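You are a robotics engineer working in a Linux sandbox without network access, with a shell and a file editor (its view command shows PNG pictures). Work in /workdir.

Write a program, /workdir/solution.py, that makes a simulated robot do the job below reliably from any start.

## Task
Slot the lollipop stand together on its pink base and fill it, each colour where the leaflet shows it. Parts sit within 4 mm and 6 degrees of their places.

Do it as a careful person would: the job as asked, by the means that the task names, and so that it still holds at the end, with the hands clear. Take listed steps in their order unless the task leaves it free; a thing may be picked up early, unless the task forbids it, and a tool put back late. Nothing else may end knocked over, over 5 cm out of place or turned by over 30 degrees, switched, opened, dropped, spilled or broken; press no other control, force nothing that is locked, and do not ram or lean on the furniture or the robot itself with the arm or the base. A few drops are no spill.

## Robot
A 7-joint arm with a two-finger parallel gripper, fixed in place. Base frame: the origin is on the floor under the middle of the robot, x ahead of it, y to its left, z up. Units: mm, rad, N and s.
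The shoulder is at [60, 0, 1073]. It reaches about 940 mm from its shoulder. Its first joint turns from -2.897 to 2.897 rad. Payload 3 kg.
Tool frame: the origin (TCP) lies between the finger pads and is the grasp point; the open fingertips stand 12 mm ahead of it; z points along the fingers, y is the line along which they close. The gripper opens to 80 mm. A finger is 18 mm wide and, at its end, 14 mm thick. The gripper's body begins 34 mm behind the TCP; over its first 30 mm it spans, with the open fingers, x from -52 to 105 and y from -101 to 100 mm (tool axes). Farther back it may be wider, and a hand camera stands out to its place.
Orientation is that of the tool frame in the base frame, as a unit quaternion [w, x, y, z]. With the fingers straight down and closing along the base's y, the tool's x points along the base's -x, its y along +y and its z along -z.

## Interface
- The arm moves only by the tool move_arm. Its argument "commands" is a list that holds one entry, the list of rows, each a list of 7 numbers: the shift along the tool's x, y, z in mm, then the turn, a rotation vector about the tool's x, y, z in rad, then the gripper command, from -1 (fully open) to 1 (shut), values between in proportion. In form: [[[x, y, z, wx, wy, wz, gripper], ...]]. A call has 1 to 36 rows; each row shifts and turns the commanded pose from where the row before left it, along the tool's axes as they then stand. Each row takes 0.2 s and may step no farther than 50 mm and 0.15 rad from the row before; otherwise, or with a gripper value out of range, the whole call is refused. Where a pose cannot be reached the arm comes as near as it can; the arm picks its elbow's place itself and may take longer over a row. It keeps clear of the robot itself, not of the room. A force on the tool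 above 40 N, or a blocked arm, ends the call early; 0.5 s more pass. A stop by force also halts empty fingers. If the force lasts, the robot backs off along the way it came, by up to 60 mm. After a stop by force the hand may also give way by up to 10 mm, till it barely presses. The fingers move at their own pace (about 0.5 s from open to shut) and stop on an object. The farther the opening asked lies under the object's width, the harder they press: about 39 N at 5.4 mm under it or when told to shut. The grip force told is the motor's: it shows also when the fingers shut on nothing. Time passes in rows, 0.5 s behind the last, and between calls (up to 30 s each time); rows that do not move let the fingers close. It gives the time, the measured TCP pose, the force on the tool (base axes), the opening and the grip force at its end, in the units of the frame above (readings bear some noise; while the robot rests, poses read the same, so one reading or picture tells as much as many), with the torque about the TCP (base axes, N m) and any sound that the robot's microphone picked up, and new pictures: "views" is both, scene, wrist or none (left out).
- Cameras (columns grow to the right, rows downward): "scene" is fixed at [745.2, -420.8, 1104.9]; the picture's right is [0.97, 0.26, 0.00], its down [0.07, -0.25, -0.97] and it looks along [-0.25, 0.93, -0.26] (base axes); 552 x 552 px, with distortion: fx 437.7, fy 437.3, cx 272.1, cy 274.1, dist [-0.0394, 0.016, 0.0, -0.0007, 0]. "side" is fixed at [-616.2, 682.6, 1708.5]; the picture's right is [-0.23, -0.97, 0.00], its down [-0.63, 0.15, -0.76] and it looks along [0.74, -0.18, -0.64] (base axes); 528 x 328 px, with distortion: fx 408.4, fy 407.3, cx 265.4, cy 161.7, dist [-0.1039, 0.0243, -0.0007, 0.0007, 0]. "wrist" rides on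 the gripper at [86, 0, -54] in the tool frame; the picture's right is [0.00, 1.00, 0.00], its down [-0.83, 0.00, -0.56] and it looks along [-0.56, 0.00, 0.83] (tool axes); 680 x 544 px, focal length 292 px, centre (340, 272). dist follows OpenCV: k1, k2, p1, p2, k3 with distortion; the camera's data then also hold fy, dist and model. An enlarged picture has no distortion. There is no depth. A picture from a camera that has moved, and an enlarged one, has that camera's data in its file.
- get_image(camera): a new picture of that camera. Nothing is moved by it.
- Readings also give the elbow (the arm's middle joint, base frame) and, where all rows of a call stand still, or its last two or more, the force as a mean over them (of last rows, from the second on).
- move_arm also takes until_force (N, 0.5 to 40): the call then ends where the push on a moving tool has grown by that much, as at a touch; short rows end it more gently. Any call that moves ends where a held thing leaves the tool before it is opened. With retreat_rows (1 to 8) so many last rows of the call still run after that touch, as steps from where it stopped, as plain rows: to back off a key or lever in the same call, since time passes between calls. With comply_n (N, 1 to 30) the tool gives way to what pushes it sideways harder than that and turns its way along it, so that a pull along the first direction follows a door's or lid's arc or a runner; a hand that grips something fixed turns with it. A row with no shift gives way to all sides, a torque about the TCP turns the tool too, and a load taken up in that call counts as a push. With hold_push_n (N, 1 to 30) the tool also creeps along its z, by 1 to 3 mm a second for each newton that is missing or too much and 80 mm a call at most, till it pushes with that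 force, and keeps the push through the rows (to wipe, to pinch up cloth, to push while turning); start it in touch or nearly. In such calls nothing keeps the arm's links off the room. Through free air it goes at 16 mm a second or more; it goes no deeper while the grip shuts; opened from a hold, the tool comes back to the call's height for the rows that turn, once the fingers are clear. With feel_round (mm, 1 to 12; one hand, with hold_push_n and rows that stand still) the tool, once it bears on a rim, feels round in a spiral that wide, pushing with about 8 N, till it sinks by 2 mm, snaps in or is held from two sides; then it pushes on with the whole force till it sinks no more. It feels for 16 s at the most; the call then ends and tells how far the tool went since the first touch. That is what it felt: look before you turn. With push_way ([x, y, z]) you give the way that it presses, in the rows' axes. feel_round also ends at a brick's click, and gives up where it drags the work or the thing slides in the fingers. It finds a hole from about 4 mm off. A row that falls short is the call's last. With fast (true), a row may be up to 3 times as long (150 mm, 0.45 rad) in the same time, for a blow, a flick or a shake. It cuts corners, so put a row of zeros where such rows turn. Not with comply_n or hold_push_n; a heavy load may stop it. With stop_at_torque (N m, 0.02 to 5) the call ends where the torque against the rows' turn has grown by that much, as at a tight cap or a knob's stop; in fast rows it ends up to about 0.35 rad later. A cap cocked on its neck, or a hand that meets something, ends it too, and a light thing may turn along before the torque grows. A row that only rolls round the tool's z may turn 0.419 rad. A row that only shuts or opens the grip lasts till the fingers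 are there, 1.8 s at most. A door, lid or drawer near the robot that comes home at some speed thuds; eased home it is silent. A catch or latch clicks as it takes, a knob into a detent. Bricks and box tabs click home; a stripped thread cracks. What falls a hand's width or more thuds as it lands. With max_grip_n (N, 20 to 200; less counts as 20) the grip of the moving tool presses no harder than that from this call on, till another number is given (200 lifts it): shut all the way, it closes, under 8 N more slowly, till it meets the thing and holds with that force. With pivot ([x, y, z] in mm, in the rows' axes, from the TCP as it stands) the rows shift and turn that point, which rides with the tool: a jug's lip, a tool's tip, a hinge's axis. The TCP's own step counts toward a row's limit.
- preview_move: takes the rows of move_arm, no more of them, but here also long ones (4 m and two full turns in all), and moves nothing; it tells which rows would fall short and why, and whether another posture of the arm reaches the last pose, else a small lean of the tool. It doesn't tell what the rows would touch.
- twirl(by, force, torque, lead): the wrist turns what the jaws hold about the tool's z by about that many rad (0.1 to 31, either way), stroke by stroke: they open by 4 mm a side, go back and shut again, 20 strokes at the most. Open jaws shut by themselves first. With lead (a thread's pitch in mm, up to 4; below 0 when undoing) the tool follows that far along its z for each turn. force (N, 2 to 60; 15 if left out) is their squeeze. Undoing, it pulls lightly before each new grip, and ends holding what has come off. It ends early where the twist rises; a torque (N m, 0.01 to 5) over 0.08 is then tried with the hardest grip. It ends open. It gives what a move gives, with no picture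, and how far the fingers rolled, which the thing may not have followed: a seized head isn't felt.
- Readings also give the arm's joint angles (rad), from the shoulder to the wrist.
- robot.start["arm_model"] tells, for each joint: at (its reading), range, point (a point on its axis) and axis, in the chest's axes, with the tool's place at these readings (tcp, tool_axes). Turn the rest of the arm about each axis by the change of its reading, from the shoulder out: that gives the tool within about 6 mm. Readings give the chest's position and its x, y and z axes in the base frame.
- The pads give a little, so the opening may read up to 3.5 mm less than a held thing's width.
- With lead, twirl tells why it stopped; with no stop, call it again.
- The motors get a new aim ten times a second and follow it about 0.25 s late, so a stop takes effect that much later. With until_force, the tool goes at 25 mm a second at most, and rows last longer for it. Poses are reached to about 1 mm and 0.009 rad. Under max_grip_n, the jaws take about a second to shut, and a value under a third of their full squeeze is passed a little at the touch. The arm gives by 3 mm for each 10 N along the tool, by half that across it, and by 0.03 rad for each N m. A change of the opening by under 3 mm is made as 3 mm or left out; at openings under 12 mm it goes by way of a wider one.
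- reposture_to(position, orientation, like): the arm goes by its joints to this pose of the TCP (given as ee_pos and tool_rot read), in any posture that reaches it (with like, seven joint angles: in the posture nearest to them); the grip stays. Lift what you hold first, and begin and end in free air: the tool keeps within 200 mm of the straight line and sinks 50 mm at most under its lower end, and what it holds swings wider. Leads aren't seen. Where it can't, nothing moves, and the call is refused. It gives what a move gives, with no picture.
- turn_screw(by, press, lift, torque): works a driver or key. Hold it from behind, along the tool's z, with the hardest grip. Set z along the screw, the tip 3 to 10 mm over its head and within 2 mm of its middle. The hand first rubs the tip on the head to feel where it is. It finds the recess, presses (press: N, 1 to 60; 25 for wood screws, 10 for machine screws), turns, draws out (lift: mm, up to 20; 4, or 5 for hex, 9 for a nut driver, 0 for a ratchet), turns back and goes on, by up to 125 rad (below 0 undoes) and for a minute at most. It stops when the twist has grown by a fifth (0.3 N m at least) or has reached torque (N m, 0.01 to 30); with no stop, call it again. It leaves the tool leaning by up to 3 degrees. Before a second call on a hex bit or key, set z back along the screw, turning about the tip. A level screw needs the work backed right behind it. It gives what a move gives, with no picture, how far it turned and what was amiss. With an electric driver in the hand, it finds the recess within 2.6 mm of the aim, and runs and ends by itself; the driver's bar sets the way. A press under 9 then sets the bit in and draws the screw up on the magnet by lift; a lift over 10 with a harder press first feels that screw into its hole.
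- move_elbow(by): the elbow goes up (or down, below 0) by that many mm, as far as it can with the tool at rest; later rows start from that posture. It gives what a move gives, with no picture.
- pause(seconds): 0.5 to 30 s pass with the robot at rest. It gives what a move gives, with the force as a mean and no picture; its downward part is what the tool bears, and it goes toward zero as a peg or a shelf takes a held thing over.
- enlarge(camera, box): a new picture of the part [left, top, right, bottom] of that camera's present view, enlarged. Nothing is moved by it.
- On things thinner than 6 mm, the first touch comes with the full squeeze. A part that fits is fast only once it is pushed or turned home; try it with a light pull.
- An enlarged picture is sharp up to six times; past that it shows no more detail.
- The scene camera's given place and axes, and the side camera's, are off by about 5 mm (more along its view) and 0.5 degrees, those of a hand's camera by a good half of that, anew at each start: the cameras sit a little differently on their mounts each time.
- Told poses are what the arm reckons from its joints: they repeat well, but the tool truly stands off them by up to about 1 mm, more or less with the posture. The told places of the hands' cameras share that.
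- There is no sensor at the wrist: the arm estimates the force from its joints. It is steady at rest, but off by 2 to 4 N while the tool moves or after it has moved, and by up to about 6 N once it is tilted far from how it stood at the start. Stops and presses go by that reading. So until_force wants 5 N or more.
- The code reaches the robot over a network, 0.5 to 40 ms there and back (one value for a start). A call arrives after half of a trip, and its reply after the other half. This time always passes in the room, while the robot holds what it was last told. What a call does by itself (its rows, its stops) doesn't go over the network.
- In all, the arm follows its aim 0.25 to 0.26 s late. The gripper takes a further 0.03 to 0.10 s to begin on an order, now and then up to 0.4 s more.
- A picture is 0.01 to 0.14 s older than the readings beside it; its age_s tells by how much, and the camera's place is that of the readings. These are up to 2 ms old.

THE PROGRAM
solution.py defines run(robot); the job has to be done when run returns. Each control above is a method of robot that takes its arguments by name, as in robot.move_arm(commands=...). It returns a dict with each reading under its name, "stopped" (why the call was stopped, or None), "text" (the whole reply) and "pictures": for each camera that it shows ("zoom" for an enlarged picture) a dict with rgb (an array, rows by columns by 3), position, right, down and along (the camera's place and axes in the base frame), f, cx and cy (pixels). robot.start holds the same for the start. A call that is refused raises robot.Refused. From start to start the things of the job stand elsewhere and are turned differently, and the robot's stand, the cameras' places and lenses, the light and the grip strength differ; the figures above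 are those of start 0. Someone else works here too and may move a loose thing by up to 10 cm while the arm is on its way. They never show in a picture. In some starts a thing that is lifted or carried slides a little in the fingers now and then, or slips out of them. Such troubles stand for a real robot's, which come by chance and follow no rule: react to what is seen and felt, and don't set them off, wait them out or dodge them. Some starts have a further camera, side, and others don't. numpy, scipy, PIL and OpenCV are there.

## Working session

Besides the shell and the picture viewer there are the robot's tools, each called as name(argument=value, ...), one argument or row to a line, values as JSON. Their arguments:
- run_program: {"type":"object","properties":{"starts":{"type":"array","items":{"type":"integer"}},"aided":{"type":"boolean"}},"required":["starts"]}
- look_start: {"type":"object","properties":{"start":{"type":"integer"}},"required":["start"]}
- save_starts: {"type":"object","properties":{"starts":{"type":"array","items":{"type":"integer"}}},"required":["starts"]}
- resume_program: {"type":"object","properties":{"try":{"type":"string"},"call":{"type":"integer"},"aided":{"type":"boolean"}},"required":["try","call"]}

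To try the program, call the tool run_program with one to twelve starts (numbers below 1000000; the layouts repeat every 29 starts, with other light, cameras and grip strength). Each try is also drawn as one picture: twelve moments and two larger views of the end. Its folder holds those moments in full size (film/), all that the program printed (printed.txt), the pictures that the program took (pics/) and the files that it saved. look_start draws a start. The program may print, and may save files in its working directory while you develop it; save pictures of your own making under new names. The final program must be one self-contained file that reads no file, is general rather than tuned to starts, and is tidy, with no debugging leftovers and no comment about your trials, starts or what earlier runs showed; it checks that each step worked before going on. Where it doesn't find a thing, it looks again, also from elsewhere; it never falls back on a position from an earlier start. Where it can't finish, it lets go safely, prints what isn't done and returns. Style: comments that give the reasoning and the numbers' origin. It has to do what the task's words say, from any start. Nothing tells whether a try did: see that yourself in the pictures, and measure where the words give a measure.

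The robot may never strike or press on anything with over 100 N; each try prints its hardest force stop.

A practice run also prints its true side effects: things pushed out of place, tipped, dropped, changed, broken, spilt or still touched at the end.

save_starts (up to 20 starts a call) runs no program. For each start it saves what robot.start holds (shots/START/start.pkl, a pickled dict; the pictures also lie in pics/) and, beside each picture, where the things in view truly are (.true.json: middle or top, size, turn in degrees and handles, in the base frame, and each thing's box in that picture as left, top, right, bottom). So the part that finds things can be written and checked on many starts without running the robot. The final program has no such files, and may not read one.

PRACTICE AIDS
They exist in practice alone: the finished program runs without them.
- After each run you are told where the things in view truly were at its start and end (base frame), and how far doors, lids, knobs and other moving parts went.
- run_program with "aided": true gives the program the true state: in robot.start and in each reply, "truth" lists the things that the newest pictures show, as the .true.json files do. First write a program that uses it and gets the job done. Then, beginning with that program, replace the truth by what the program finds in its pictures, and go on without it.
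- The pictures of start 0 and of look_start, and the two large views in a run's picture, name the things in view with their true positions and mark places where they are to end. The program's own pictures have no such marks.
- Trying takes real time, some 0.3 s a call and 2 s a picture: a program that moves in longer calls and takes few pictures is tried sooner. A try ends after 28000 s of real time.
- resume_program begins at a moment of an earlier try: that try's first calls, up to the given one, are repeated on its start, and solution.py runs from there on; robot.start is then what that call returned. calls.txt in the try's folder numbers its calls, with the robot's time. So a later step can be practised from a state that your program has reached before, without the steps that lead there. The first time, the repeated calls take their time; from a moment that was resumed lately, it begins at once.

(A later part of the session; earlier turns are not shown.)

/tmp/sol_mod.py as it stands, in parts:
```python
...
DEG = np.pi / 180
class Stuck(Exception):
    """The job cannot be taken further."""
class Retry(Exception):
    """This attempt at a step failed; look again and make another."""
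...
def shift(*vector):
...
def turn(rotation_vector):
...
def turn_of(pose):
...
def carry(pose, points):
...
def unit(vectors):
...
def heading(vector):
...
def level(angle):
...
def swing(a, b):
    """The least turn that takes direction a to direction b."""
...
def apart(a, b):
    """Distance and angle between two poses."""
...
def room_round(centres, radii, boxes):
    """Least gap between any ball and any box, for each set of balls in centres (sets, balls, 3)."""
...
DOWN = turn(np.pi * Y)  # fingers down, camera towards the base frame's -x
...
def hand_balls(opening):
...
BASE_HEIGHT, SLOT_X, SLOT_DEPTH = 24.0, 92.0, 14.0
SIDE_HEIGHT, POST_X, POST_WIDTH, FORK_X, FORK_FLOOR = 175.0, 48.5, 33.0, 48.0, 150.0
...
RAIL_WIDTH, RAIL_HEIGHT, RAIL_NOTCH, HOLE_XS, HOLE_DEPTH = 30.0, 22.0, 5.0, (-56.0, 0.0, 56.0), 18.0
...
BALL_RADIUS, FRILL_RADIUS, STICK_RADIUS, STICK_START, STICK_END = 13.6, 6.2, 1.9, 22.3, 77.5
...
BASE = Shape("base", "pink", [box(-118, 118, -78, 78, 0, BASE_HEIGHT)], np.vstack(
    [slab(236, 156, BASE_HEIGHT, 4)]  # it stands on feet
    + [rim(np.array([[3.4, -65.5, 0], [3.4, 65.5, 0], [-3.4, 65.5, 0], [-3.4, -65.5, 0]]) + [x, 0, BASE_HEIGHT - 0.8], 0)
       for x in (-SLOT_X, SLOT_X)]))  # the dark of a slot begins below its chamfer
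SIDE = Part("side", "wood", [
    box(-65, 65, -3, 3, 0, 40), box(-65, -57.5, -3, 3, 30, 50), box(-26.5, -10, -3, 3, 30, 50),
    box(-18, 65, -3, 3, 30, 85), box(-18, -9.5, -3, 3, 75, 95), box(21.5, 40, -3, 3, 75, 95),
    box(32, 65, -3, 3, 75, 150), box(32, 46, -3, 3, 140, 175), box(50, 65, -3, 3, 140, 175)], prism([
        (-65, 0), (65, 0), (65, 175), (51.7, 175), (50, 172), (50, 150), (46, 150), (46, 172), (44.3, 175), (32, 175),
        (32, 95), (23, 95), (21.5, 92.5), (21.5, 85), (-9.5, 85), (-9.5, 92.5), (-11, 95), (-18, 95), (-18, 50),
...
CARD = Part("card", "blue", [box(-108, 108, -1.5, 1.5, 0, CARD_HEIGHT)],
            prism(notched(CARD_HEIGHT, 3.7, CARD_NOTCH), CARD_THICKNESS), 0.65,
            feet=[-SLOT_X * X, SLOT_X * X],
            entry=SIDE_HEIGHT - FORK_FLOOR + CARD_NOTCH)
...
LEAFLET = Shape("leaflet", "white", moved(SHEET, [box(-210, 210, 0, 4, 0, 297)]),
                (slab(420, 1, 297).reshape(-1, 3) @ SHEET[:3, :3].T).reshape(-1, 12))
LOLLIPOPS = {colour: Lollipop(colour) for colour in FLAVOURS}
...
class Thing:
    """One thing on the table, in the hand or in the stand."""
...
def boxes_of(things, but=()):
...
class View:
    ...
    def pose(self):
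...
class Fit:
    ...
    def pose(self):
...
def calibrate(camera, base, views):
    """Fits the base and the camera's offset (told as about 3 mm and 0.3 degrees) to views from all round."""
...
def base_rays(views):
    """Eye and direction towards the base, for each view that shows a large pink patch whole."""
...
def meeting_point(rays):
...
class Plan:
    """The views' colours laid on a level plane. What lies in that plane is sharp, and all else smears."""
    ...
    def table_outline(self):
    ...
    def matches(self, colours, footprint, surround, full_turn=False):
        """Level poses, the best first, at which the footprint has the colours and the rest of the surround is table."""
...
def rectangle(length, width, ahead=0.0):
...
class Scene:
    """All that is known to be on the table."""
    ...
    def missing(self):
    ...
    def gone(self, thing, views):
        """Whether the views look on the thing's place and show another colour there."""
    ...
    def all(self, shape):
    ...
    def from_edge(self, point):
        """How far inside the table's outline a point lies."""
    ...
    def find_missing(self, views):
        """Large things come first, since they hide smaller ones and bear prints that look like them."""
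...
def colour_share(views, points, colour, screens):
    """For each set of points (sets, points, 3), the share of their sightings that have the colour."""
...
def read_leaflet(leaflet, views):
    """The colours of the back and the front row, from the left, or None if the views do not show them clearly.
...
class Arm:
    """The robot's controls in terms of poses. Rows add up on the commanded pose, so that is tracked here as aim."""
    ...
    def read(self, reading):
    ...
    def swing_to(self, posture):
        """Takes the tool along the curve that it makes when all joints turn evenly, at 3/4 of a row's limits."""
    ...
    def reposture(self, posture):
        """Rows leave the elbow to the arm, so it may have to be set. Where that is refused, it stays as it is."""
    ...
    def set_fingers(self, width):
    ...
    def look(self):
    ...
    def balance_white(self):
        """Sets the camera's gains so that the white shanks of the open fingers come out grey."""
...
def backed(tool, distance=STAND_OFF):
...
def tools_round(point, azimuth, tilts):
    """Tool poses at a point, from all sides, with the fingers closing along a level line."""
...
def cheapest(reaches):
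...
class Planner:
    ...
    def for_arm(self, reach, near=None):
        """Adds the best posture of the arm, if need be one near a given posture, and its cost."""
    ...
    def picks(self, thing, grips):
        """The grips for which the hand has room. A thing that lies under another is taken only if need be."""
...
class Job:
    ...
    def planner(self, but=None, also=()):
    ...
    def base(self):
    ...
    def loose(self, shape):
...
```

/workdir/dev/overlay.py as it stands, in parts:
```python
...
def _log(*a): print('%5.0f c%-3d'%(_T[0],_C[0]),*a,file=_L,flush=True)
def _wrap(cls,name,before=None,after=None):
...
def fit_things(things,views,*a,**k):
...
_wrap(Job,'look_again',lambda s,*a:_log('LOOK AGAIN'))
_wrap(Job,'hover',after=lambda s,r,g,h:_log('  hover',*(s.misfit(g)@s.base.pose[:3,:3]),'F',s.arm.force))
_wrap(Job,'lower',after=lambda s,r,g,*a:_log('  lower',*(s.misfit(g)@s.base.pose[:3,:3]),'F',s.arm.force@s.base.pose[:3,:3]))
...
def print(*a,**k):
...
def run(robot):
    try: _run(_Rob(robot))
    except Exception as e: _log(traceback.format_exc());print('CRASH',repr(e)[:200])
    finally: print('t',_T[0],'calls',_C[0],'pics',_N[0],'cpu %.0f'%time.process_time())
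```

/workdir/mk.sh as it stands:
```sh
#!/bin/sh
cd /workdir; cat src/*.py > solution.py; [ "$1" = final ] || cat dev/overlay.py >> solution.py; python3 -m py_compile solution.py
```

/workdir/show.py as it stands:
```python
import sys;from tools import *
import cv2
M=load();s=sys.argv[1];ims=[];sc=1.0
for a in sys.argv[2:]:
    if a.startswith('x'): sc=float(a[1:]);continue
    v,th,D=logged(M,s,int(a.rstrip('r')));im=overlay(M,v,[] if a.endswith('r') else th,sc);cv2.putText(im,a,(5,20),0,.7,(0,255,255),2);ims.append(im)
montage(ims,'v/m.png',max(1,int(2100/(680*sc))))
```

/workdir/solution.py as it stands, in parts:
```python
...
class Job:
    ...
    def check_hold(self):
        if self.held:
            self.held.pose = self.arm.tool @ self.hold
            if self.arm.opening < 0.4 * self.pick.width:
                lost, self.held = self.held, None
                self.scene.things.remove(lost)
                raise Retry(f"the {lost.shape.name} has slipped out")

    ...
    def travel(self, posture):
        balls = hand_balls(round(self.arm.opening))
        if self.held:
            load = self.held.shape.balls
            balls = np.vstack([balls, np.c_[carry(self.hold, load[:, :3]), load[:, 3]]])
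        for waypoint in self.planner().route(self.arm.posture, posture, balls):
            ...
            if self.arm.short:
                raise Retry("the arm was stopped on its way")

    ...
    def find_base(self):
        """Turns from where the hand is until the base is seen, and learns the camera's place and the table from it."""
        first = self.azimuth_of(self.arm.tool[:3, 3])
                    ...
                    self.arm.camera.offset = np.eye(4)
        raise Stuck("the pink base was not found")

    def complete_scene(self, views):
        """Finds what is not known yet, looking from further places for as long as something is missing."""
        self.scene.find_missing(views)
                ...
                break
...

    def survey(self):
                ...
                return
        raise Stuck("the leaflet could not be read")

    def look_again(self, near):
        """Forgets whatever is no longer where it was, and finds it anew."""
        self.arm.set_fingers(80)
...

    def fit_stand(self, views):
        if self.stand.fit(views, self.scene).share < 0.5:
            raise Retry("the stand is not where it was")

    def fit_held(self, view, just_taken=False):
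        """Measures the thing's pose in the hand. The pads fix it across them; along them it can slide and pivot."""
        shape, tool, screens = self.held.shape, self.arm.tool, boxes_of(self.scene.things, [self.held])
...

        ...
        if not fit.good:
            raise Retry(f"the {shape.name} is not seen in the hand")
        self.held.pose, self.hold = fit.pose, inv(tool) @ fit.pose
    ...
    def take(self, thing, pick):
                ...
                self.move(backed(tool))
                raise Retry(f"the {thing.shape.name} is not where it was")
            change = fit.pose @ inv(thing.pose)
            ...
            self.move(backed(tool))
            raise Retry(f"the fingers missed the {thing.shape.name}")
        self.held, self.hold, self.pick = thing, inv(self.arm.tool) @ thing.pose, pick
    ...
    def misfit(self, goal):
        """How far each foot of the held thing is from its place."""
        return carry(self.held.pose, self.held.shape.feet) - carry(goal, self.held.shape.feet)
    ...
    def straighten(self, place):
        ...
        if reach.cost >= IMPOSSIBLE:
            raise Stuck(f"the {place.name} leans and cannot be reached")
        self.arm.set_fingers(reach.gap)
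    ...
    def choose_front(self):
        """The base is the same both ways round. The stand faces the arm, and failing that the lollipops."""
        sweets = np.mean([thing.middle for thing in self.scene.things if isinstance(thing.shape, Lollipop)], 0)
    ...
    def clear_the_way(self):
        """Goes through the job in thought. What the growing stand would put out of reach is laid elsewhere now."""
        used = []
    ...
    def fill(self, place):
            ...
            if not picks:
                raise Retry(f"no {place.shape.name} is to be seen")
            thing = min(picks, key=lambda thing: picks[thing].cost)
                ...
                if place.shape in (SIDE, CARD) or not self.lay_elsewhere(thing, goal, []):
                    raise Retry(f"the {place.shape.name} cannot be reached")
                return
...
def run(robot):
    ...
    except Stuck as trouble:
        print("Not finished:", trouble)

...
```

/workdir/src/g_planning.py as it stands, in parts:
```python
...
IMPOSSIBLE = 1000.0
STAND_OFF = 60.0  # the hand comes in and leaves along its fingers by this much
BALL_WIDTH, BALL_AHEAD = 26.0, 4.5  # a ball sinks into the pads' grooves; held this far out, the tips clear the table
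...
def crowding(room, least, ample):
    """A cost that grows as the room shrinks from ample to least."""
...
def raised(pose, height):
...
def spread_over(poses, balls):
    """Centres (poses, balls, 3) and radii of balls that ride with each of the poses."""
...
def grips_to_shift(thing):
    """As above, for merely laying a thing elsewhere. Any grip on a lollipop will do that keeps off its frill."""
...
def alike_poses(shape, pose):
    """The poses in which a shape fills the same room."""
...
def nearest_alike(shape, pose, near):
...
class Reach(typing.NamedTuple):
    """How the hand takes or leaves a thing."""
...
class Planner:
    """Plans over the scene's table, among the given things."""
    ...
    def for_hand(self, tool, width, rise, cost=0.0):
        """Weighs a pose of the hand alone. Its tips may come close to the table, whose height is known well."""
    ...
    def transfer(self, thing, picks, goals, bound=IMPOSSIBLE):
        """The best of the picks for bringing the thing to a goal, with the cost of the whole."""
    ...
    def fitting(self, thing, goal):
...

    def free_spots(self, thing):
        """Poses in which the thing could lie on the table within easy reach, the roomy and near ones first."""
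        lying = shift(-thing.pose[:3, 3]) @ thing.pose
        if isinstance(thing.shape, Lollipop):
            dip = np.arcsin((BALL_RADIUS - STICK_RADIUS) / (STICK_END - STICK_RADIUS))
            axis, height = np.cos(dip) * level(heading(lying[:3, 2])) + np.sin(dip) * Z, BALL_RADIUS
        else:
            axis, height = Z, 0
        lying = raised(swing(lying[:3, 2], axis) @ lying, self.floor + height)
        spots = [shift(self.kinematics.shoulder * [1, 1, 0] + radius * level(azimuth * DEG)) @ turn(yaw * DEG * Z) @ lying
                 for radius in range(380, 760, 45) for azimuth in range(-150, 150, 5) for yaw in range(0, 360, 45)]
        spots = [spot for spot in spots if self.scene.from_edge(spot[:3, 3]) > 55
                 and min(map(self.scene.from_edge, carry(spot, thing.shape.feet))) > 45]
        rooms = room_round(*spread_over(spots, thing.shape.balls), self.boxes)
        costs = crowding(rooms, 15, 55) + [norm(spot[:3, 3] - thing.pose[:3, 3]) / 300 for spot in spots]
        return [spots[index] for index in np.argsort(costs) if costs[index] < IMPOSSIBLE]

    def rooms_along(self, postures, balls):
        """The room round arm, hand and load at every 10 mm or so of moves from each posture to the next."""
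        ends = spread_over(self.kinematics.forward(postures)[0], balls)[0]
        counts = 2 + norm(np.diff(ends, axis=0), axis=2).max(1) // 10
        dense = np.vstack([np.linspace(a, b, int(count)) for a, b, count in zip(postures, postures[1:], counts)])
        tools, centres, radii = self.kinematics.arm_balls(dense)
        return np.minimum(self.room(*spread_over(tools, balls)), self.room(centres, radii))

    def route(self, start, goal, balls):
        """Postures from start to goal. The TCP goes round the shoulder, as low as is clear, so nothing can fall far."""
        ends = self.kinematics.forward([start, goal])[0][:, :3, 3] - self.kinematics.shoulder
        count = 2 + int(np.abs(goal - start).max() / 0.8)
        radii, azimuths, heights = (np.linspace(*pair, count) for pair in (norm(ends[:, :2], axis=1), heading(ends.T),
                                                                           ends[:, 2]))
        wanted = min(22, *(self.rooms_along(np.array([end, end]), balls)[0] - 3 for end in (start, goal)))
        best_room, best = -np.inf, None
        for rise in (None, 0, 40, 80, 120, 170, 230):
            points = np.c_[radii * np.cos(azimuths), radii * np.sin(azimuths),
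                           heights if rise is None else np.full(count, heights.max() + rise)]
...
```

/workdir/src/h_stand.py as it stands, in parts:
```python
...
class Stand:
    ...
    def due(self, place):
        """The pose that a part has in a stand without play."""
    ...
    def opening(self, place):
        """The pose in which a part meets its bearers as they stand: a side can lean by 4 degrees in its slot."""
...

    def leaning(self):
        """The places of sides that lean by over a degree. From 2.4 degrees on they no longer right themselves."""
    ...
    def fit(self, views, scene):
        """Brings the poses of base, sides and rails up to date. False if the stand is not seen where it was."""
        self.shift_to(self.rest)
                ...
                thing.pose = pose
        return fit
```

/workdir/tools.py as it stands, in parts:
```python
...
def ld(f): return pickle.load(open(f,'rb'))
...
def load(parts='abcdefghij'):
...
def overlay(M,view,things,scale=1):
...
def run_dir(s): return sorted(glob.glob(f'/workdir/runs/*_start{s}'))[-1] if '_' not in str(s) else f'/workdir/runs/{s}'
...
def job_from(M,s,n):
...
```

```bash
cd /workdir && grep -B7 -A1 "left the tool" runs/022_start1/log.txt | cut -c1-190; cat runs/022_start1/calls.txt | sed -n '268,278p' | cut -c1-200; python3 show.py 1 72 74 75 76 x0.75
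```

```text
  154 c95      stand v [26] share 0.98 n 184 d [-1.6 -1.4 -1. ] l[1.9 1.1 0.7]t0
  154 c95    misfit [ 0.3 -0.3  0.9] [ 0.1 -0.3  0.8]
  155 c96  RELEASE [ 1.  -0.2  2.9]
  159 c99      stand v [27] share 0.94 n 794 d [-1.5 -1.1 -0.9] l[0.7 0.9 0.7]t0 r[-0.2 -0.3  0.8]t0
  159 c99  TAKE rail [-13.9 590.9 739.1] cost 0.7 gap 44 rise 40 z [  0.  -0. -10.] cpu 29
  165 c103     fit rail 1 v [28] sup 1.00 col 0.93 n 241 d [-2.7 -0.4  0.5] [ 0.  -0.1  0.2] err [ 0.4  0.5 -0.3] 0
  167 c105     fit rail 1 v [29] sup 0.97 col 0.86 n 220 d [-0.1 -0.  -0.1] [ 0.1  0.1 -0. ] err [ 0.4  0.5 -0.5] 0
  172 c108    ! move_arm stopped in row 6: the held thing left the tool {} [0.5, 0.3, -0.1] 0.0
  172 c108 PRINT Trying again: the rail has slipped out
--
  455 c290 RELEASE [ 0.8 -1.5  1.6]
  458 c293     stand v [74] share 0.97 n 966 d [-1.3 -1.9 -1.1] l[0.1 0.5 0.7]t0 r[ 0.2 -0.5  0.8]t0 f[-0.1  0.2  0.8]t0 b[0.2 1.1 0.7]t0
  458 c293 TAKE red lollipop [535.9 434.5 755.1] cost 2.9 gap 40 rise 40 z [-2.9  5.1 -8.1] cpu 46
  476 c304     fit red lo 1 v [75] sup 1.00 col 0.99 n 58 d [-3.3  0.8 -1.7] [-0.5 -0.9  0.1] err [ 0.3 -0.9  1.3] 81
  478 c306     fit red lo 1 v [76] sup 1.00 col 0.89 n 58 d [-0.5 -0.   0.2] [-0.1 -0.2 -0.3] err [-0.2 -1.   1.5] 81
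  483 c310     held red lo v 77 sup 0.88 first 0.88/1 slid [-0.9 -1.   0.4] [1.4 2.4 1.1] err [-0.1 -0.5  0.3] 83 op 26.5
  483 c310 SEAT red lollipop in the front rail
  485 c311    ! move_arm stopped in row 7: the held thing left the tool {'heard': 'thud'} [1.1, 0.7, 0.5] 0.0
  485 c311 PRINT Trying again: the red lollipop has slipped out
268 423.5 s move_arm
269 425.6 s move_arm
270 427.8 s move_arm
271 429.0 s reposture_to
272 429.1 s get_image
273 431.5 s move_arm
274 431.5 s get_image
275 433.4 s move_arm
276 434.5 s move_arm
277 436.3 s move_arm
278 436.3 s get_image
```

View /workdir/v/m.png

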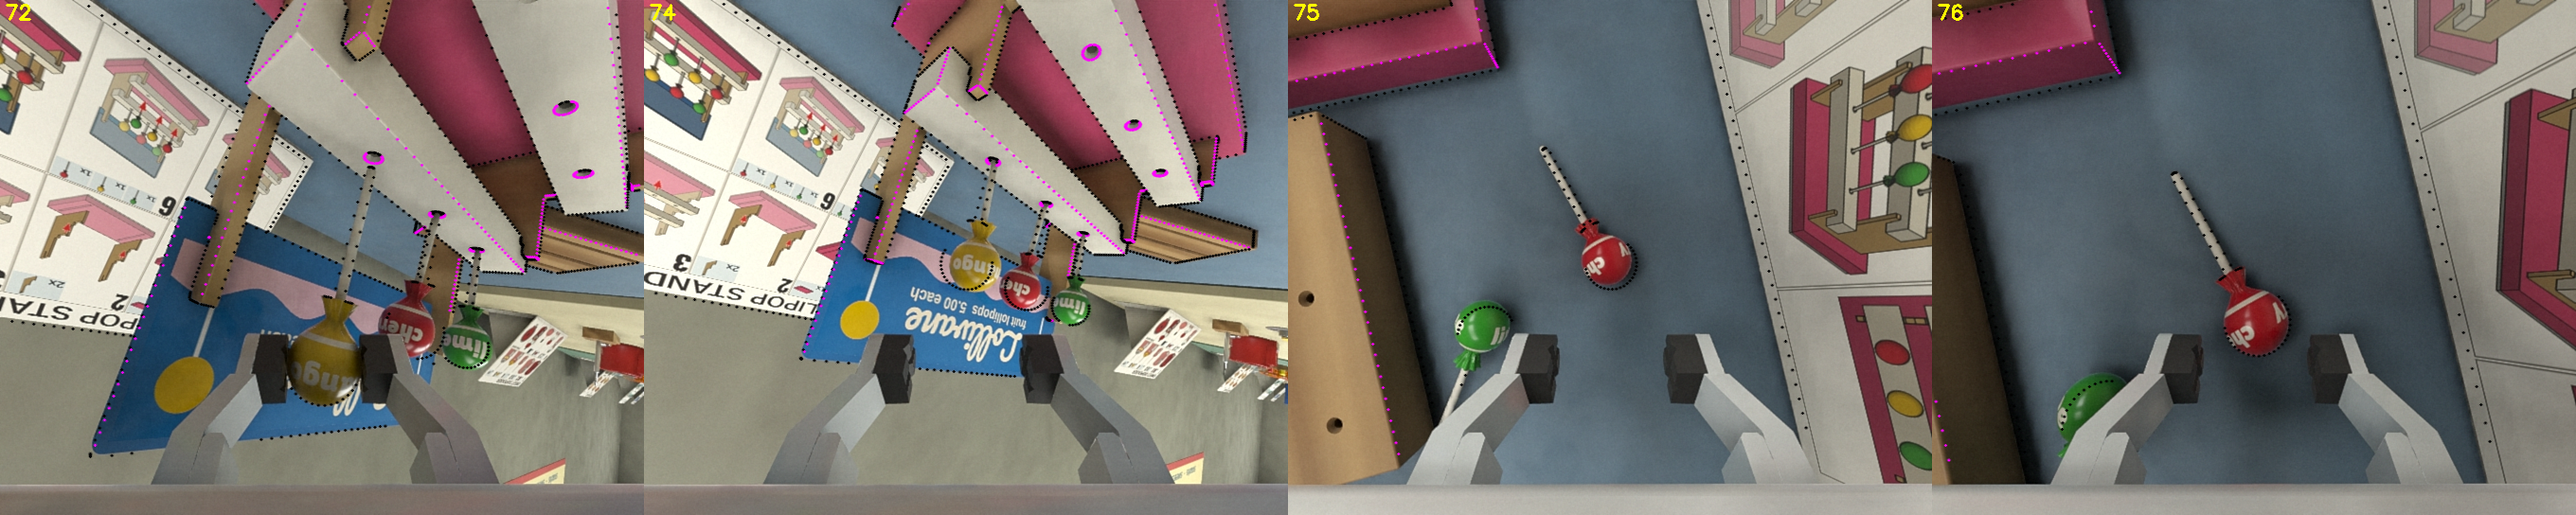

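```bash
cd /workdir && cat > /tmp/t.py <<'E'
import sys;sys.path.insert(0,'/workdir')
from tools import *
import time
np.set_printoptions(precision=2,suppress=True,linewidth=200)
M=load();from sol_mod import *
j,v,D=job_from(M,1,89)
t=j.loose(M.LOLLIPOPS['red'])[0]
B=inv(j.base.pose)
for x in j.scene.things:
    if x not in j.stand.things: print(x.shape.name,(B@x.pose)[:3,3],(B@x.pose)[:3,2 if isinstance(x.shape,Lollipop) else 0])
print('shoulder',carry(B,j.arm.kinematics.shoulder))
now=j.planner(t)
stick=-t.pose[:3,2]
G=[]
for tool in tools_round(t.pose[:3,3],heading(stick),range(-72,73,8)):
  for roll in (0,-12,12):
    T=tool@turn(roll*DEG*X)
    if abs(stick@T[:3,1])<.6: G.append((abs(roll)/12,backed(T,7 if roll else 4.5),26))
    if abs(stick@T[:3,1])<.3:
      for a in (12,30,48): G.append((4,shift((STICK_START + a) * stick) @ backed(T, 6), 2 * STICK_RADIUS))
t0=time.time();P=now.picks(t,G);print(len(G),sum(p.cost<1000 for p in P),time.time()-t0)
for p in M.cheapest(now.for_arm(p) for p in P)[:8]:
    if p.cost<1000:print(p.cost,(B@p.tool)[:3,2],(B@p.tool)[:3,1],p.width)
E
python3 /tmp/t.py
```

```text
leaflet [177.63 202.02   3.8 ] [ 1.   -0.    0.01]
panel holder [-277.66   46.48    0.48] [-0.8  -0.59 -0.  ]
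drilled block [231.63 -59.27  -0.46] [-1.   -0.04 -0.01]
yellow lollipop [ 377.39 -168.07   15.47] [-0.56 -0.81  0.14]
green lollipop [263.29  43.5   13.9 ] [-0.8   0.59  0.12]
red lollipop [ 44.34 108.03  14.19] [ 0.9  -0.4   0.16]
shoulder [ 245.29 -526.96  335.3 ]
1412 5 2.0570859909057617
```

```bash
cd /workdir && python3 - <<'E'
from tools import *
for s,ns in ((3,(60,67,80,87,96,108)),(1,(60,67,74,89)),(18,(54,61,68,82))):
  for n in ns:
    D=ld(f'{run_dir(s)}/v{n:03d}.pkl')
    print(s,n,[(t['name'][:3],t['centre'],t['tilt']) for t in D['truth'] if 'lolli' in t['name'] and t['centre'][2]>800])
print([t for t in D['truth'] if 'lolli' in t['name']][0]); print([t for t in D['truth'] if 'rail' in t['name']][0])
E
```

```text
3 60 [('gre', [539.0, 498.0, 881.0], 5)]
3 67 [('red', [583.0, 462.0, 881.0], 0), ('gre', [538.0, 500.0, 881.0], 6)]
3 80 [('red', [583.0, 462.0, 881.0], 0), ('yel', [622.0, 419.0, 881.0], 5), ('gre', [538.0, 500.0, 881.0], 6)]
3 87 [('red', [583.0, 462.0, 881.0], 0), ('yel', [622.0, 419.0, 881.0], 5), ('gre', [538.0, 500.0, 881.0], 6), ('red', [509.0, 465.0, 836.0], 0)]
3 96 [('red', [586.0, 459.0, 881.0], 5), ('yel', [623.0, 418.0, 881.0], 6), ('gre', [538.0, 500.0, 881.0], 6), ('red', [510.0, 465.0, 836.0], 0), ('yel', [548.0, 430.0, 836.0], 6)]
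3 108 [('red', [586.0, 459.0, 881.0], 5), ('yel', [623.0, 418.0, 881.0], 6), ('gre', [538.0, 500.0, 881.0], 6), ('red', [510.0, 465.0, 836.0], 0), ('yel', [548.0, 430.0, 836.0], 6)]
1 60 [('gre', [252.0, 578.0, 881.0], 6)]
1 67 [('red', [292.0, 541.0, 881.0], 4), ('gre', [252.0, 578.0, 881.0], 6)]
1 74 [('red', [292.0, 541.0, 881.0], 4), ('yel', [324.0, 498.0, 881.0], 5), ('gre', [252.0, 578.0, 881.0], 6)]
1 89 [('red', [292.0, 541.0, 881.0], 4), ('yel', [324.0, 498.0, 881.0], 5), ('gre', [252.0, 578.0, 881.0], 6)]
18 54 [('gre', [564.0, 412.0, 881.0], 6)]
18 61 [('red', [569.0, 358.0, 881.0], 1), ('gre', [564.0, 412.0, 881.0], 6)]
18 68 [('red', [569.0, 361.0, 881.0], 4), ('gre', [564.0, 412.0, 881.0], 6), ('yel', [570.0, 302.0, 881.0], 1)]
18 82 [('red', [570.0, 362.0, 881.0], 5), ('gre', [564.0, 411.0, 881.0], 7), ('red', [518.0, 415.0, 852.0], 6), ('yel', [570.0, 306.0, 881.0], 5)]
{'name': 'red lollipop', 'centre': [570.0, 362.0, 881.0], 'size': [27.0, 27.0, 90.0], 'yaw': 84.0, 'tilt': 5, 'foot_top_z': [835.0, 928.0]}
{'name': 'drilled rail', 'centre': [568.0, 359.0, 841.0], 'size': [216.0, 30.0, 22.0], 'yaw': 90.0, 'tilt': 0, 'foot_top_z': [830.0, 852.0]}
```

```bash
cd /workdir && cp -r src /tmp/src_022 && python3 - <<'E'
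def sub(f,a,b):
    s=open(f).read();assert a in s,(f,a);open(f,'w').write(s.replace(a,b,1))
s=open('src/g_planning.py').read()
a=s.index("    def free_spots(self");b=s.index("    def rooms_along")
s=s[:a]+'''    def free_spots(self, thing):
        """Cost and pose of unlike ways for the thing to lie on the table in easy reach, the roomy and near ones first."""
        lying = shift(-thing.pose[:3, 3]) @ thing.pose
        if isinstance(thing.shape, Lollipop):
            dip = np.arcsin((BALL_RADIUS - STICK_RADIUS) / (STICK_END - STICK_RADIUS))
            axis, height = np.cos(dip) * level(heading(lying[:3, 2])) + np.sin(dip) * Z, BALL_RADIUS
        else:
            axis, height = Z, 0
        lying = raised(swing(lying[:3, 2], axis) @ lying, self.floor + height)
        spots = [shift(self.kinematics.shoulder * [1, 1, 0] + radius * level(azimuth * DEG)) @ turn(yaw * DEG * Z) @ lying
                 for radius in range(380, 760, 45) for azimuth in range(-150, 150, 5) for yaw in range(0, 360, 45)]
        spots = np.array([spot for spot in spots if self.scene.from_edge(spot[:3, 3]) > 55
                          and min(map(self.scene.from_edge, carry(spot, thing.shape.feet))) > 45])
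        rooms = room_round(*spread_over(spots, thing.shape.balls), self.boxes)
        costs = crowding(rooms, 15, 55) + norm(spots[:, :3, 3] - thing.pose[:3, 3], axis=1) / 300
        while costs.min() < IMPOSSIBLE:
            best = np.argmin(costs)
            yield costs[best], spots[best]
            unlike = np.abs(spots - spots[best])
            costs[(unlike[:, :3, :3].max((1, 2)) < 0.1) & (unlike[:, :3, 3].max(1) < 80)] = IMPOSSIBLE

    def shifting(self, thing, goal, later):
        """The pick and the spot for laying a thing where the later planner can best take it for its goal."""
        picks = cheapest(self.for_arm(pick) for pick in self.picks(thing, grips_to_shift(thing)))[:12]
        least, best = IMPOSSIBLE, (Reach(), None)
        for cost, spot in itertools.islice(later.free_spots(thing), 60):
            if picks[0].cost + cost + 2.5 > least:  # leaving it and taking it again cost that much at best
                break
            cost += min(later.fitting(Thing(thing.shape, spot), goal).cost, 8)  # at worst it is shifted once more
            pick = self.transfer(thing, picks, [spot], least - cost)
            if pick.cost + cost < least:
                least, best = pick.cost + cost, (pick, spot)
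        return best

'''+s[b:]
open('src/g_planning.py','w').write(s)
sub('src/h_stand.py','''up to date. False if the stand is not seen where it was."""''','''up to date. False if the stand is not seen where it was."""''')
sub('src/h_stand.py','''        return fit

''','''        return fit.share > 0.5

''')
E
cat > src/i_job.py <<'E'
# ---------------------------------------------------------------------------------------------------------------------
# The job
# ---------------------------------------------------------------------------------------------------------------------

TOUCH = 9.0  # N; the force reading is off by up to 4 N on the move
AWKWARD = 4.5  # a dearer grip than this is so cramped that the thing is better laid elsewhere first
PATIENCE = 30  # steps without a further place being filled


class Job:
    def __init__(self, robot):
        self.arm, self.scene, self.stand = Arm(robot), Scene(), None
        self.held, self.hold = None, None  # the thing in the hand and its pose in the tool frame
        self.pick, self.origin = None, None  # how and from what pose it was taken
        self.doubt = None  # where things have turned out not to be as believed
        self.way_is_clear = self.approved = False

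    def planner(self, but=(), also=()):
        things = [thing for thing in (*self.scene.things, *also) if thing not in (*but, self.held)]
        return Planner(self.arm.kinematics, self.scene, things)

    @property
    def base(self):
        return self.scene.all(BASE)[0]

    def loose(self, shape):
        return [thing for thing in self.scene.all(shape) if thing not in self.stand.things]

    # Moving ----------------------------------------------------------------------------------------------------------

    def check_hold(self):
        if self.held:
            self.held.pose = self.arm.tool @ self.hold
            if self.arm.opening < 0.4 * self.pick.width:
                lost, self.held = self.held, None
                self.scene.things.remove(lost)
                raise Retry(f"the {lost.shape.name} has slipped out")

    def move(self, goal, **options):
        self.arm.move(goal, **options)
        self.check_hold()

    def travel(self, posture):
        balls = hand_balls(round(self.arm.opening))
        if self.held:
            load = self.held.shape.balls
            balls = np.vstack([balls, np.c_[carry(self.hold, load[:, :3]), load[:, 3]]])
        for waypoint in self.planner().route(self.arm.posture, posture, balls):
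            self.arm.swing_to(waypoint)
            if not self.arm.stopped and (self.arm.short or np.abs(self.arm.posture - waypoint).max() > 0.35):
                self.arm.reposture(waypoint)
            self.check_hold()
            if self.arm.short:
                raise Retry("the arm was stopped on its way")

    # Looking ---------------------------------------------------------------------------------------------------------

    def look_down(self, point, yaw=0, tilt=0.1):
        """A list of one view of a point, or of none. It is taken from over shoulder height, above all on a table."""
        shoulder, planner = self.arm.kinematics.shoulder, self.planner()
        out = (point - shoulder) * [1, 1, 0]
        for radius in np.arange(np.clip(norm(out), 520, 850), 400, -40):
            tool = (shift(shoulder + radius * unit(out) + 30 * Z) @ turn((heading(out) + yaw * DEG) * Z)
                    @ shift((330 * tilt - 150) * X) @ turn(tilt * Y) @ DOWN)  # the point is then in mid picture
            reach = planner.for_arm(planner.for_hand(backed(tool, -STAND_OFF), 66, 0))
            if reach.cost < AWKWARD:
                self.travel(reach.empty)
                return [self.arm.look()]
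        return []

    def look_round(self, point):
        """Views of a point from the left, from above and from the right."""
        return self.look_down(point, -80, 0.2) + self.look_down(point, 0, 0.5) + self.look_down(point, 80, 0.2)

    def beside(self, point, degrees, radius=600):
        """A point at a handy distance from the shoulder, that much further round it."""
        shoulder = self.arm.kinematics.shoulder
        return shoulder + radius * level(heading(point - shoulder) + degrees * DEG)

    def find_base(self):
        """Turns from where the hand is until the base is seen, and learns the camera's place and the table from it."""
        first = self.arm.tool[:3, 3]
        for aside in (0, 30, 60, -30, 90, -60, 120, -90, -120):
            for eye, direction in base_rays(self.look_down(self.beside(first, aside))):
                middle = eye + 400 * direction / max(-direction[2], 0.3)  # at about a table's height
                views = [view for aside in (-50, -25, 0, 25) for view in self.look_down(self.beside(middle, aside))]
                views += self.look_round(middle)
                rays = base_rays(views)
                middle = meeting_point(rays) if len(rays) > 1 else middle
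                for top in Plan(views, middle, 200, middle[2]).matches(["pink"], rectangle(236, 156),
                                                                       rectangle(276, 196))[:1]:
                    base = Thing(BASE, raised(top, -BASE_HEIGHT))
                    for _ in range(2):
                        fit = calibrate(self.arm.camera, base, views)
                        base.pose = fit.pose
                    if fit.good:
                        self.scene.things, self.scene.table_height = [base], base.pose[2, 3]
                        self.scene.table_outline = Plan(views, middle, 900, base.pose[2, 3]).table_outline()
                        return views
                    self.arm.camera.offset = np.eye(4)
        raise Stuck("the pink base was not found")

    def complete_scene(self, views):
        """Finds what is not known yet, looking from further places for as long as something is missing."""
        self.scene.find_missing(views)
        for aside, radius in ((-25, 700), (20, 700), (-50, 600), (0, 500), (45, 600), (0, 850)):
            if not self.scene.missing():
                break
            views = views[-3:] + self.look_round(self.beside(self.base.middle, aside, radius))
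            self.scene.find_missing(views)

    def survey(self):
        self.arm.set_fingers(80)
        self.arm.balance_white()
        views = self.find_base()
        self.complete_scene(views)
        for leaflet in self.scene.all(LEAFLET):
            rows = read_leaflet(leaflet, views) or read_leaflet(leaflet, self.look_round(carry(leaflet.pose, 150 * X)))
            if rows:
                self.choose_front()
                self.stand = Stand(self.base, rows)
                return
        raise Stuck("the leaflet could not be read")

    def choose_front(self):
        """The base is the same both ways round. The stand faces the arm, and failing that the lollipops."""
        sweets = np.mean([thing.middle for thing in self.scene.things if isinstance(thing.shape, Lollipop)], 0)
        front = unit(self.arm.kinematics.shoulder - self.base.middle) + 0.6 * unit(sweets - self.base.middle)
        self.base.pose = min(alike_poses(BASE, self.base.pose), key=lambda pose: pose[:3, 1] @ front)

    def look_again(self):
        """Forgets whatever is no longer where it was, and finds it anew."""
        self.arm.set_fingers(80)
        views = self.look_round(self.doubt)
        self.stand.fit(views, self.scene)
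        for thing in [thing for thing in self.scene.things if thing not in self.stand.things]:
            fit = fit_things([thing], views, 2, 0.02, boxes_of(self.scene.things, [thing]))
            if fit.good and not self.scene.gone(thing, views):
                thing.pose = fit.pose
            elif fit.samples > 60:
                self.scene.things.remove(thing)
        self.complete_scene(views)
        self.doubt, self.way_is_clear = None, False

    def fit_stand(self, views):
        if not self.stand.fit(views, self.scene):
            raise Retry("the stand is not where it was")

    def fit_held(self, view, just_taken=False):
        """Measures the thing's pose in the hand. The pads fix it across them; along them it can slide and pivot."""
        shape, tool, screens = self.held.shape, self.arm.tool, boxes_of(self.scene.things, [self.held])
        by_ball = self.pick.width == BALL_WIDTH  # a ball turns every way, but cannot go far and still be held
        turns = np.array([0.04] * 3 if by_ball else [0.01, 0.03, 0.01])

        def fit_from(pose, doubt):
            along = 2 * (min(doubt, 0.75) if by_ball else doubt)
            return fit_things([Thing(shape, pose)], [view], (along, 1, along), turns * doubt, screens, tool)

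        fit = fit_from(self.held.pose, 1 if just_taken else 0.15)
        if fit.support < 0.7:
            down = unit(carry(turn(-turn_of(tool)), -Z) * [1, 0, 1])
            guesses = np.array([tool @ shift(slide * down) @ turn(pivot * DEG * Y) @ self.hold
                                for slide in range(0, 9 if by_ball else 41, 4) for pivot in range(-60, 61, 3)])
            filled = colour_share([view], np.array([carry(pose, shape.inside) for pose in guesses]), shape.colour, [])
            guesses = guesses[2::6] if by_ball else [*guesses[20::82], *guesses[np.argsort(-filled)[:24:2]]]
            fits = [fit_from(self.held.pose, 1)] + [fit_from(fit_from(pose, 3).pose, 1) for pose in guesses]
            fit = max([fit] + fits, key=lambda other: other.good * (other.support + 0.1 * (other is fit)))
        if not fit.good:
            raise Retry(f"the {shape.name} is not seen in the hand")
        self.held.pose, self.hold = fit.pose, inv(tool) @ fit.pose

    # Taking and leaving ----------------------------------------------------------------------------------------------

    def take(self, thing, pick):
        self.arm.set_fingers(pick.gap)
        self.travel(pick.empty)
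        tool = pick.tool
        for distance in (20, 0):  # it may be moved at any time, so it is looked at before each leg
            view = self.arm.look()
            fit = fit_things([thing], [view], (2.5, 2.5, 0.7), (0.015, 0.015, 0.04),
                             boxes_of(self.scene.things, [thing]))
            if not fit.good or self.scene.gone(thing, [view]):
                self.move(backed(tool))
                raise Retry(f"the {thing.shape.name} is not where it was")
            change = fit.pose @ inv(thing.pose)
            tool = shift(carry(change, tool[:3, 3])) @ turn(turn_of(change) * Z) @ shift(-tool[:3, 3]) @ tool
            thing.pose = fit.pose
            self.move(backed(tool, distance), step=5, until_force=TOUCH)
            if apart(self.arm.tool, backed(tool, distance))[0] > 4:
                self.move(backed(tool))
                raise Retry(f"something is in the way to the {thing.shape.name}")
        self.arm.set_fingers(0)
        if abs(self.arm.opening - pick.width) > min(4, 0.6 * pick.width):
            self.arm.set_fingers(pick.gap)
            self.move(backed(tool))
            raise Retry(f"the fingers missed the {thing.shape.name}")
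        self.held, self.hold, self.pick, self.origin = thing, inv(self.arm.tool) @ thing.pose, pick, thing.pose
        self.move(raised(self.arm.aim, pick.rise), step=8)
        self.fit_held(self.arm.look(), just_taken=True)

    def release(self, gap):
        self.held.pose, self.held = self.arm.tool @ self.hold, None
        self.arm.set_fingers(gap)
        self.move(backed(self.arm.aim), step=8)

    def delivery(self, pose):
        shape = self.held.shape
        return self.planner().delivery(shape, self.hold, self.pick.width, alike_poses(shape, pose), self.arm.posture)

    def put_down(self, *spots):
        """Sets the held thing down: at a given spot if that can be done, else at a free one or where it came from."""
        free = () if self.held.shape in (SIDE, CARD) else itertools.islice(self.planner().free_spots(self.held), 40)
        for spot in itertools.chain(spots, (spot for _, spot in free), [self.origin]):
            drop = self.delivery(spot)
            if drop.cost < IMPOSSIBLE:
                self.travel(drop.laden)
                with contextlib.suppress(Retry):  # unseen, it is still set down by touch
                    self.fit_held(self.arm.look())
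                tool = nearest_alike(self.held.shape, spot, self.held.pose) @ inv(self.hold)
                self.move(raised(tool, self.arm.tool[2, 3] - tool[2, 3]))
                self.move(tool, step=3, until_force=TOUCH)
                self.release(drop.gap)
                return
        raise Stuck(f"there is no room for the {self.held.shape.name}")

    # Slotting in -----------------------------------------------------------------------------------------------------

    def misfit(self, goal):
        """How far each foot of the held thing is from its place."""
        return carry(self.held.pose, self.held.shape.feet) - carry(goal, self.held.shape.feet)

    def sight(self, place):
        """Measures the held thing and the stand in one picture, so that the camera's errors cancel. Gives the goal."""
        view = self.arm.look()
        self.fit_held(view)
        self.fit_stand([view])
        return nearest_alike(place.shape, self.stand.opening(place), self.held.pose)

    def hover(self, place, aside):
        """Brings the feet just over their place. The hand turns only in steps of half a degree, so that comes first."""
        for _ in range(3):
            goal = self.sight(place)
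            above = shift(aside * np.cross(Z, self.arm.tool[:3, 1])) @ raised(goal, place.shape.entry + 4)
            if np.all(np.less(apart(self.held.pose, above), (5, 1.5 * DEG))):
                break
            self.move(above @ inv(self.hold), step=8)
        for _ in range(3):
            off = self.misfit(above).mean(0)
            if np.all(np.abs(off) < [0.55, 0.55, 1.5]):
                break
            self.move(shift(-off) @ self.arm.aim, step=5)
        return goal

    def lower(self, goal):
        self.move(raised(self.arm.aim, -self.misfit(goal)[:, 2].mean() - 2), step=2, until_force=TOUCH)

    def seat(self, place):
        drop = self.delivery(self.stand.due(place))
        if drop.cost >= IMPOSSIBLE:
            raise Retry(f"the grip does not suit the {place.name}")
        self.travel(drop.laden)
        for aside in (0, 1, -1, 2, -2):  # along the line of sight, where a picture tells least
            self.lower(self.hover(place, aside))
            heights = self.misfit(self.sight(place))[:, 2]
            if heights.max() < 2.8:
                break
            self.move(raised(self.arm.aim, place.shape.entry + 4 - heights.min()))
        else:
            self.move(raised(self.arm.aim, drop.rise - place.shape.entry))
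            raise Retry(f"the {place.name} does not go in")
        tool = raised(self.arm.tool, 0.3)  # takes the strain off it
        if isinstance(place.shape, Lollipop):  # its hole has 4.5 degrees of play: it is leant back, not left to topple
            pivot = shift(carry(self.held.pose, (HOLE_DEPTH / 2 - STICK_END) * Z))
            leaning = (self.base.pose @ turn(-4 * DEG * X))[:3, 2]
            tool = pivot @ swing(self.held.pose[:3, 2], leaning) @ inv(pivot) @ tool
        self.move(tool, step=2)
        place.thing = self.held
        self.release(drop.gap)
        place.thing.pose = nearest_alike(place.shape, place.thing.pose, self.stand.due(place))
        self.fit_stand([self.arm.look()])

    def straighten(self, place):
        """Stands a side up between the fingers. They stop 2 mm short of it, since letting go of a grip can tip it."""
        post, planner = self.stand.due(place) @ shift(POST_X, 0, SIDE_HEIGHT - 8), self.planner()
        reach = cheapest(planner.for_arm(planner.for_hand(post @ turn(angle * Z) @ DOWN @ turn(lean * DEG * Y), 30, 0,
                                                          (lean / 30) ** 2), self.arm.posture)
                         for angle in (0, np.pi) for lean in range(-48, 49, 12))[0]
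        if reach.cost >= IMPOSSIBLE:
            raise Stuck(f"the {place.name} leans and cannot be reached")
        self.arm.set_fingers(reach.gap)
        self.travel(reach.empty)
        self.move(reach.tool, step=5, until_force=TOUCH)
        self.arm.set_fingers(10)
        self.arm.robot.pause(seconds=1)
        self.arm.set_fingers(reach.gap)
        self.move(backed(reach.tool))
        self.fit_stand([self.arm.look()])

    # The steps -------------------------------------------------------------------------------------------------------

    def lay_elsewhere(self, thing, place):
        """Lays a thing where it can be taken when its place's turn has come. False if no way to do so is found."""
        pick, spot = self.planner([thing]).shifting(thing, self.stand.due(place),
                                                    self.planner([thing], self.stand.coming(place)))
        if spot is not None:
            self.take(thing, pick)
            self.put_down(spot)
        return spot is not None

    def clear_the_way(self):
        """Goes through the job in thought. What the growing stand would put out of reach is laid elsewhere now."""
        used = []
        for place in self.stand.empty():
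            goal, coming = self.stand.due(place), self.stand.coming(place)
            costs = {thing: self.planner([thing, *used], coming).fitting(thing, goal).cost
                     for thing in self.loose(place.shape) if thing not in used}
            for thing in sorted(costs, key=costs.get)[:1]:
                used.append(thing)
                if costs[thing] > AWKWARD and place.shape not in (SIDE, CARD):
                    self.lay_elsewhere(thing, place)
        self.way_is_clear = True

    def fill(self, place):
        picks = {thing: self.planner([thing]).fitting(thing, self.stand.due(place))
                 for thing in self.loose(place.shape)}
        if not picks:
            raise Retry(f"no {place.shape.name} is to be seen")
        thing = min(picks, key=lambda thing: picks[thing].cost)
        if picks[thing].cost < IMPOSSIBLE:
            self.take(thing, picks[thing])
            self.seat(place)
        elif not any(self.lay_elsewhere(thing, place) for thing in picks):
            raise Stuck(f"the {place.shape.name} cannot be reached")

    def inspect(self):
        self.arm.set_fingers(80)
        self.fit_stand(self.look_round(self.base.middle))
        self.approved = not self.stand.leaning()

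    def step(self):
        if self.held:
            self.put_down()
        elif not self.stand:
            self.survey()
        elif self.doubt is not None:
            self.look_again()
        elif self.stand.leaning():
            self.straighten(self.stand.leaning()[0])
        elif not self.way_is_clear:
            self.clear_the_way()
        elif self.stand.empty():
            self.fill(self.stand.empty()[0])
        else:
            self.inspect()

    def do(self):
        fewest, steps = np.inf, 0
        while not self.approved:
            try:
                self.step()
            except Retry as trouble:
                print("Trying again:", trouble)
                self.doubt = self.arm.tool[:3, 3]
            left = len(self.stand.empty()) if self.stand else np.inf
            fewest, steps = (left, 0) if left < fewest else (fewest, steps + 1)
            if steps > PATIENCE:
                raise Stuck("the same step keeps failing")


def run(robot):
    job = Job(robot)
    try:
        job.do()
    except Stuck as trouble:
        print("Not finished:", trouble)
E
python3 - <<'E'
def sub(f,a,b):
    s=open(f).read();assert a in s,(f,a);open(f,'w').write(s.replace(a,b,1))
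import os;os.chdir('/workdir')
sub('src/h_stand.py','''    def leaning(self):''','''    def empty(self):
        return [place for place in self.places if not place.thing]

    def coming(self, place):
        """Stand-ins for the parts that will have been added by the time this place is filled."""
        return [Thing(other.shape, self.due(other)) for other in self.empty()[:self.empty().index(place)]]

    def leaning(self):''')
sub('dev/overlay.py',"_wrap(Job,'hover',after=lambda s,r,g,h:_log('  hover',*(s.misfit(g)","_wrap(Job,'hover',after=lambda s,g,p,h:_log('  hover',h,*(s.misfit(g)")
sub('dev/overlay.py',"    finally: print(","""    finally:
        _log('END',[(t['name'].split()[0][:3],t['tilt']) for t in _TR[0] if t.get('centre',[0,0,0])[2]>790 and any(k in t['name'] for k in('lolli','rail','side','header'))])
        print(""")
E
./mk.sh
cat > summ.sh <<'E'
#!/bin/sh
# summary of a run number
for d in /workdir/runs/$1_start*; do echo "== $(basename $d) lays $(grep -c ' LAY ' $d/log.txt) straight $(grep -c STRAIGHTEN $d/log.txt) extra-lowers $(grep -E ' hover -?[12]' $d/log.txt | wc -l) surveys $(grep -c ' found ' $d/log.txt) $(grep ' END' $d/log.txt | sed "s/.*END//;s/[(',]//g;s/)/,/g")"; done
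E
chmod +x summ.sh
```

```text
(no output)
```

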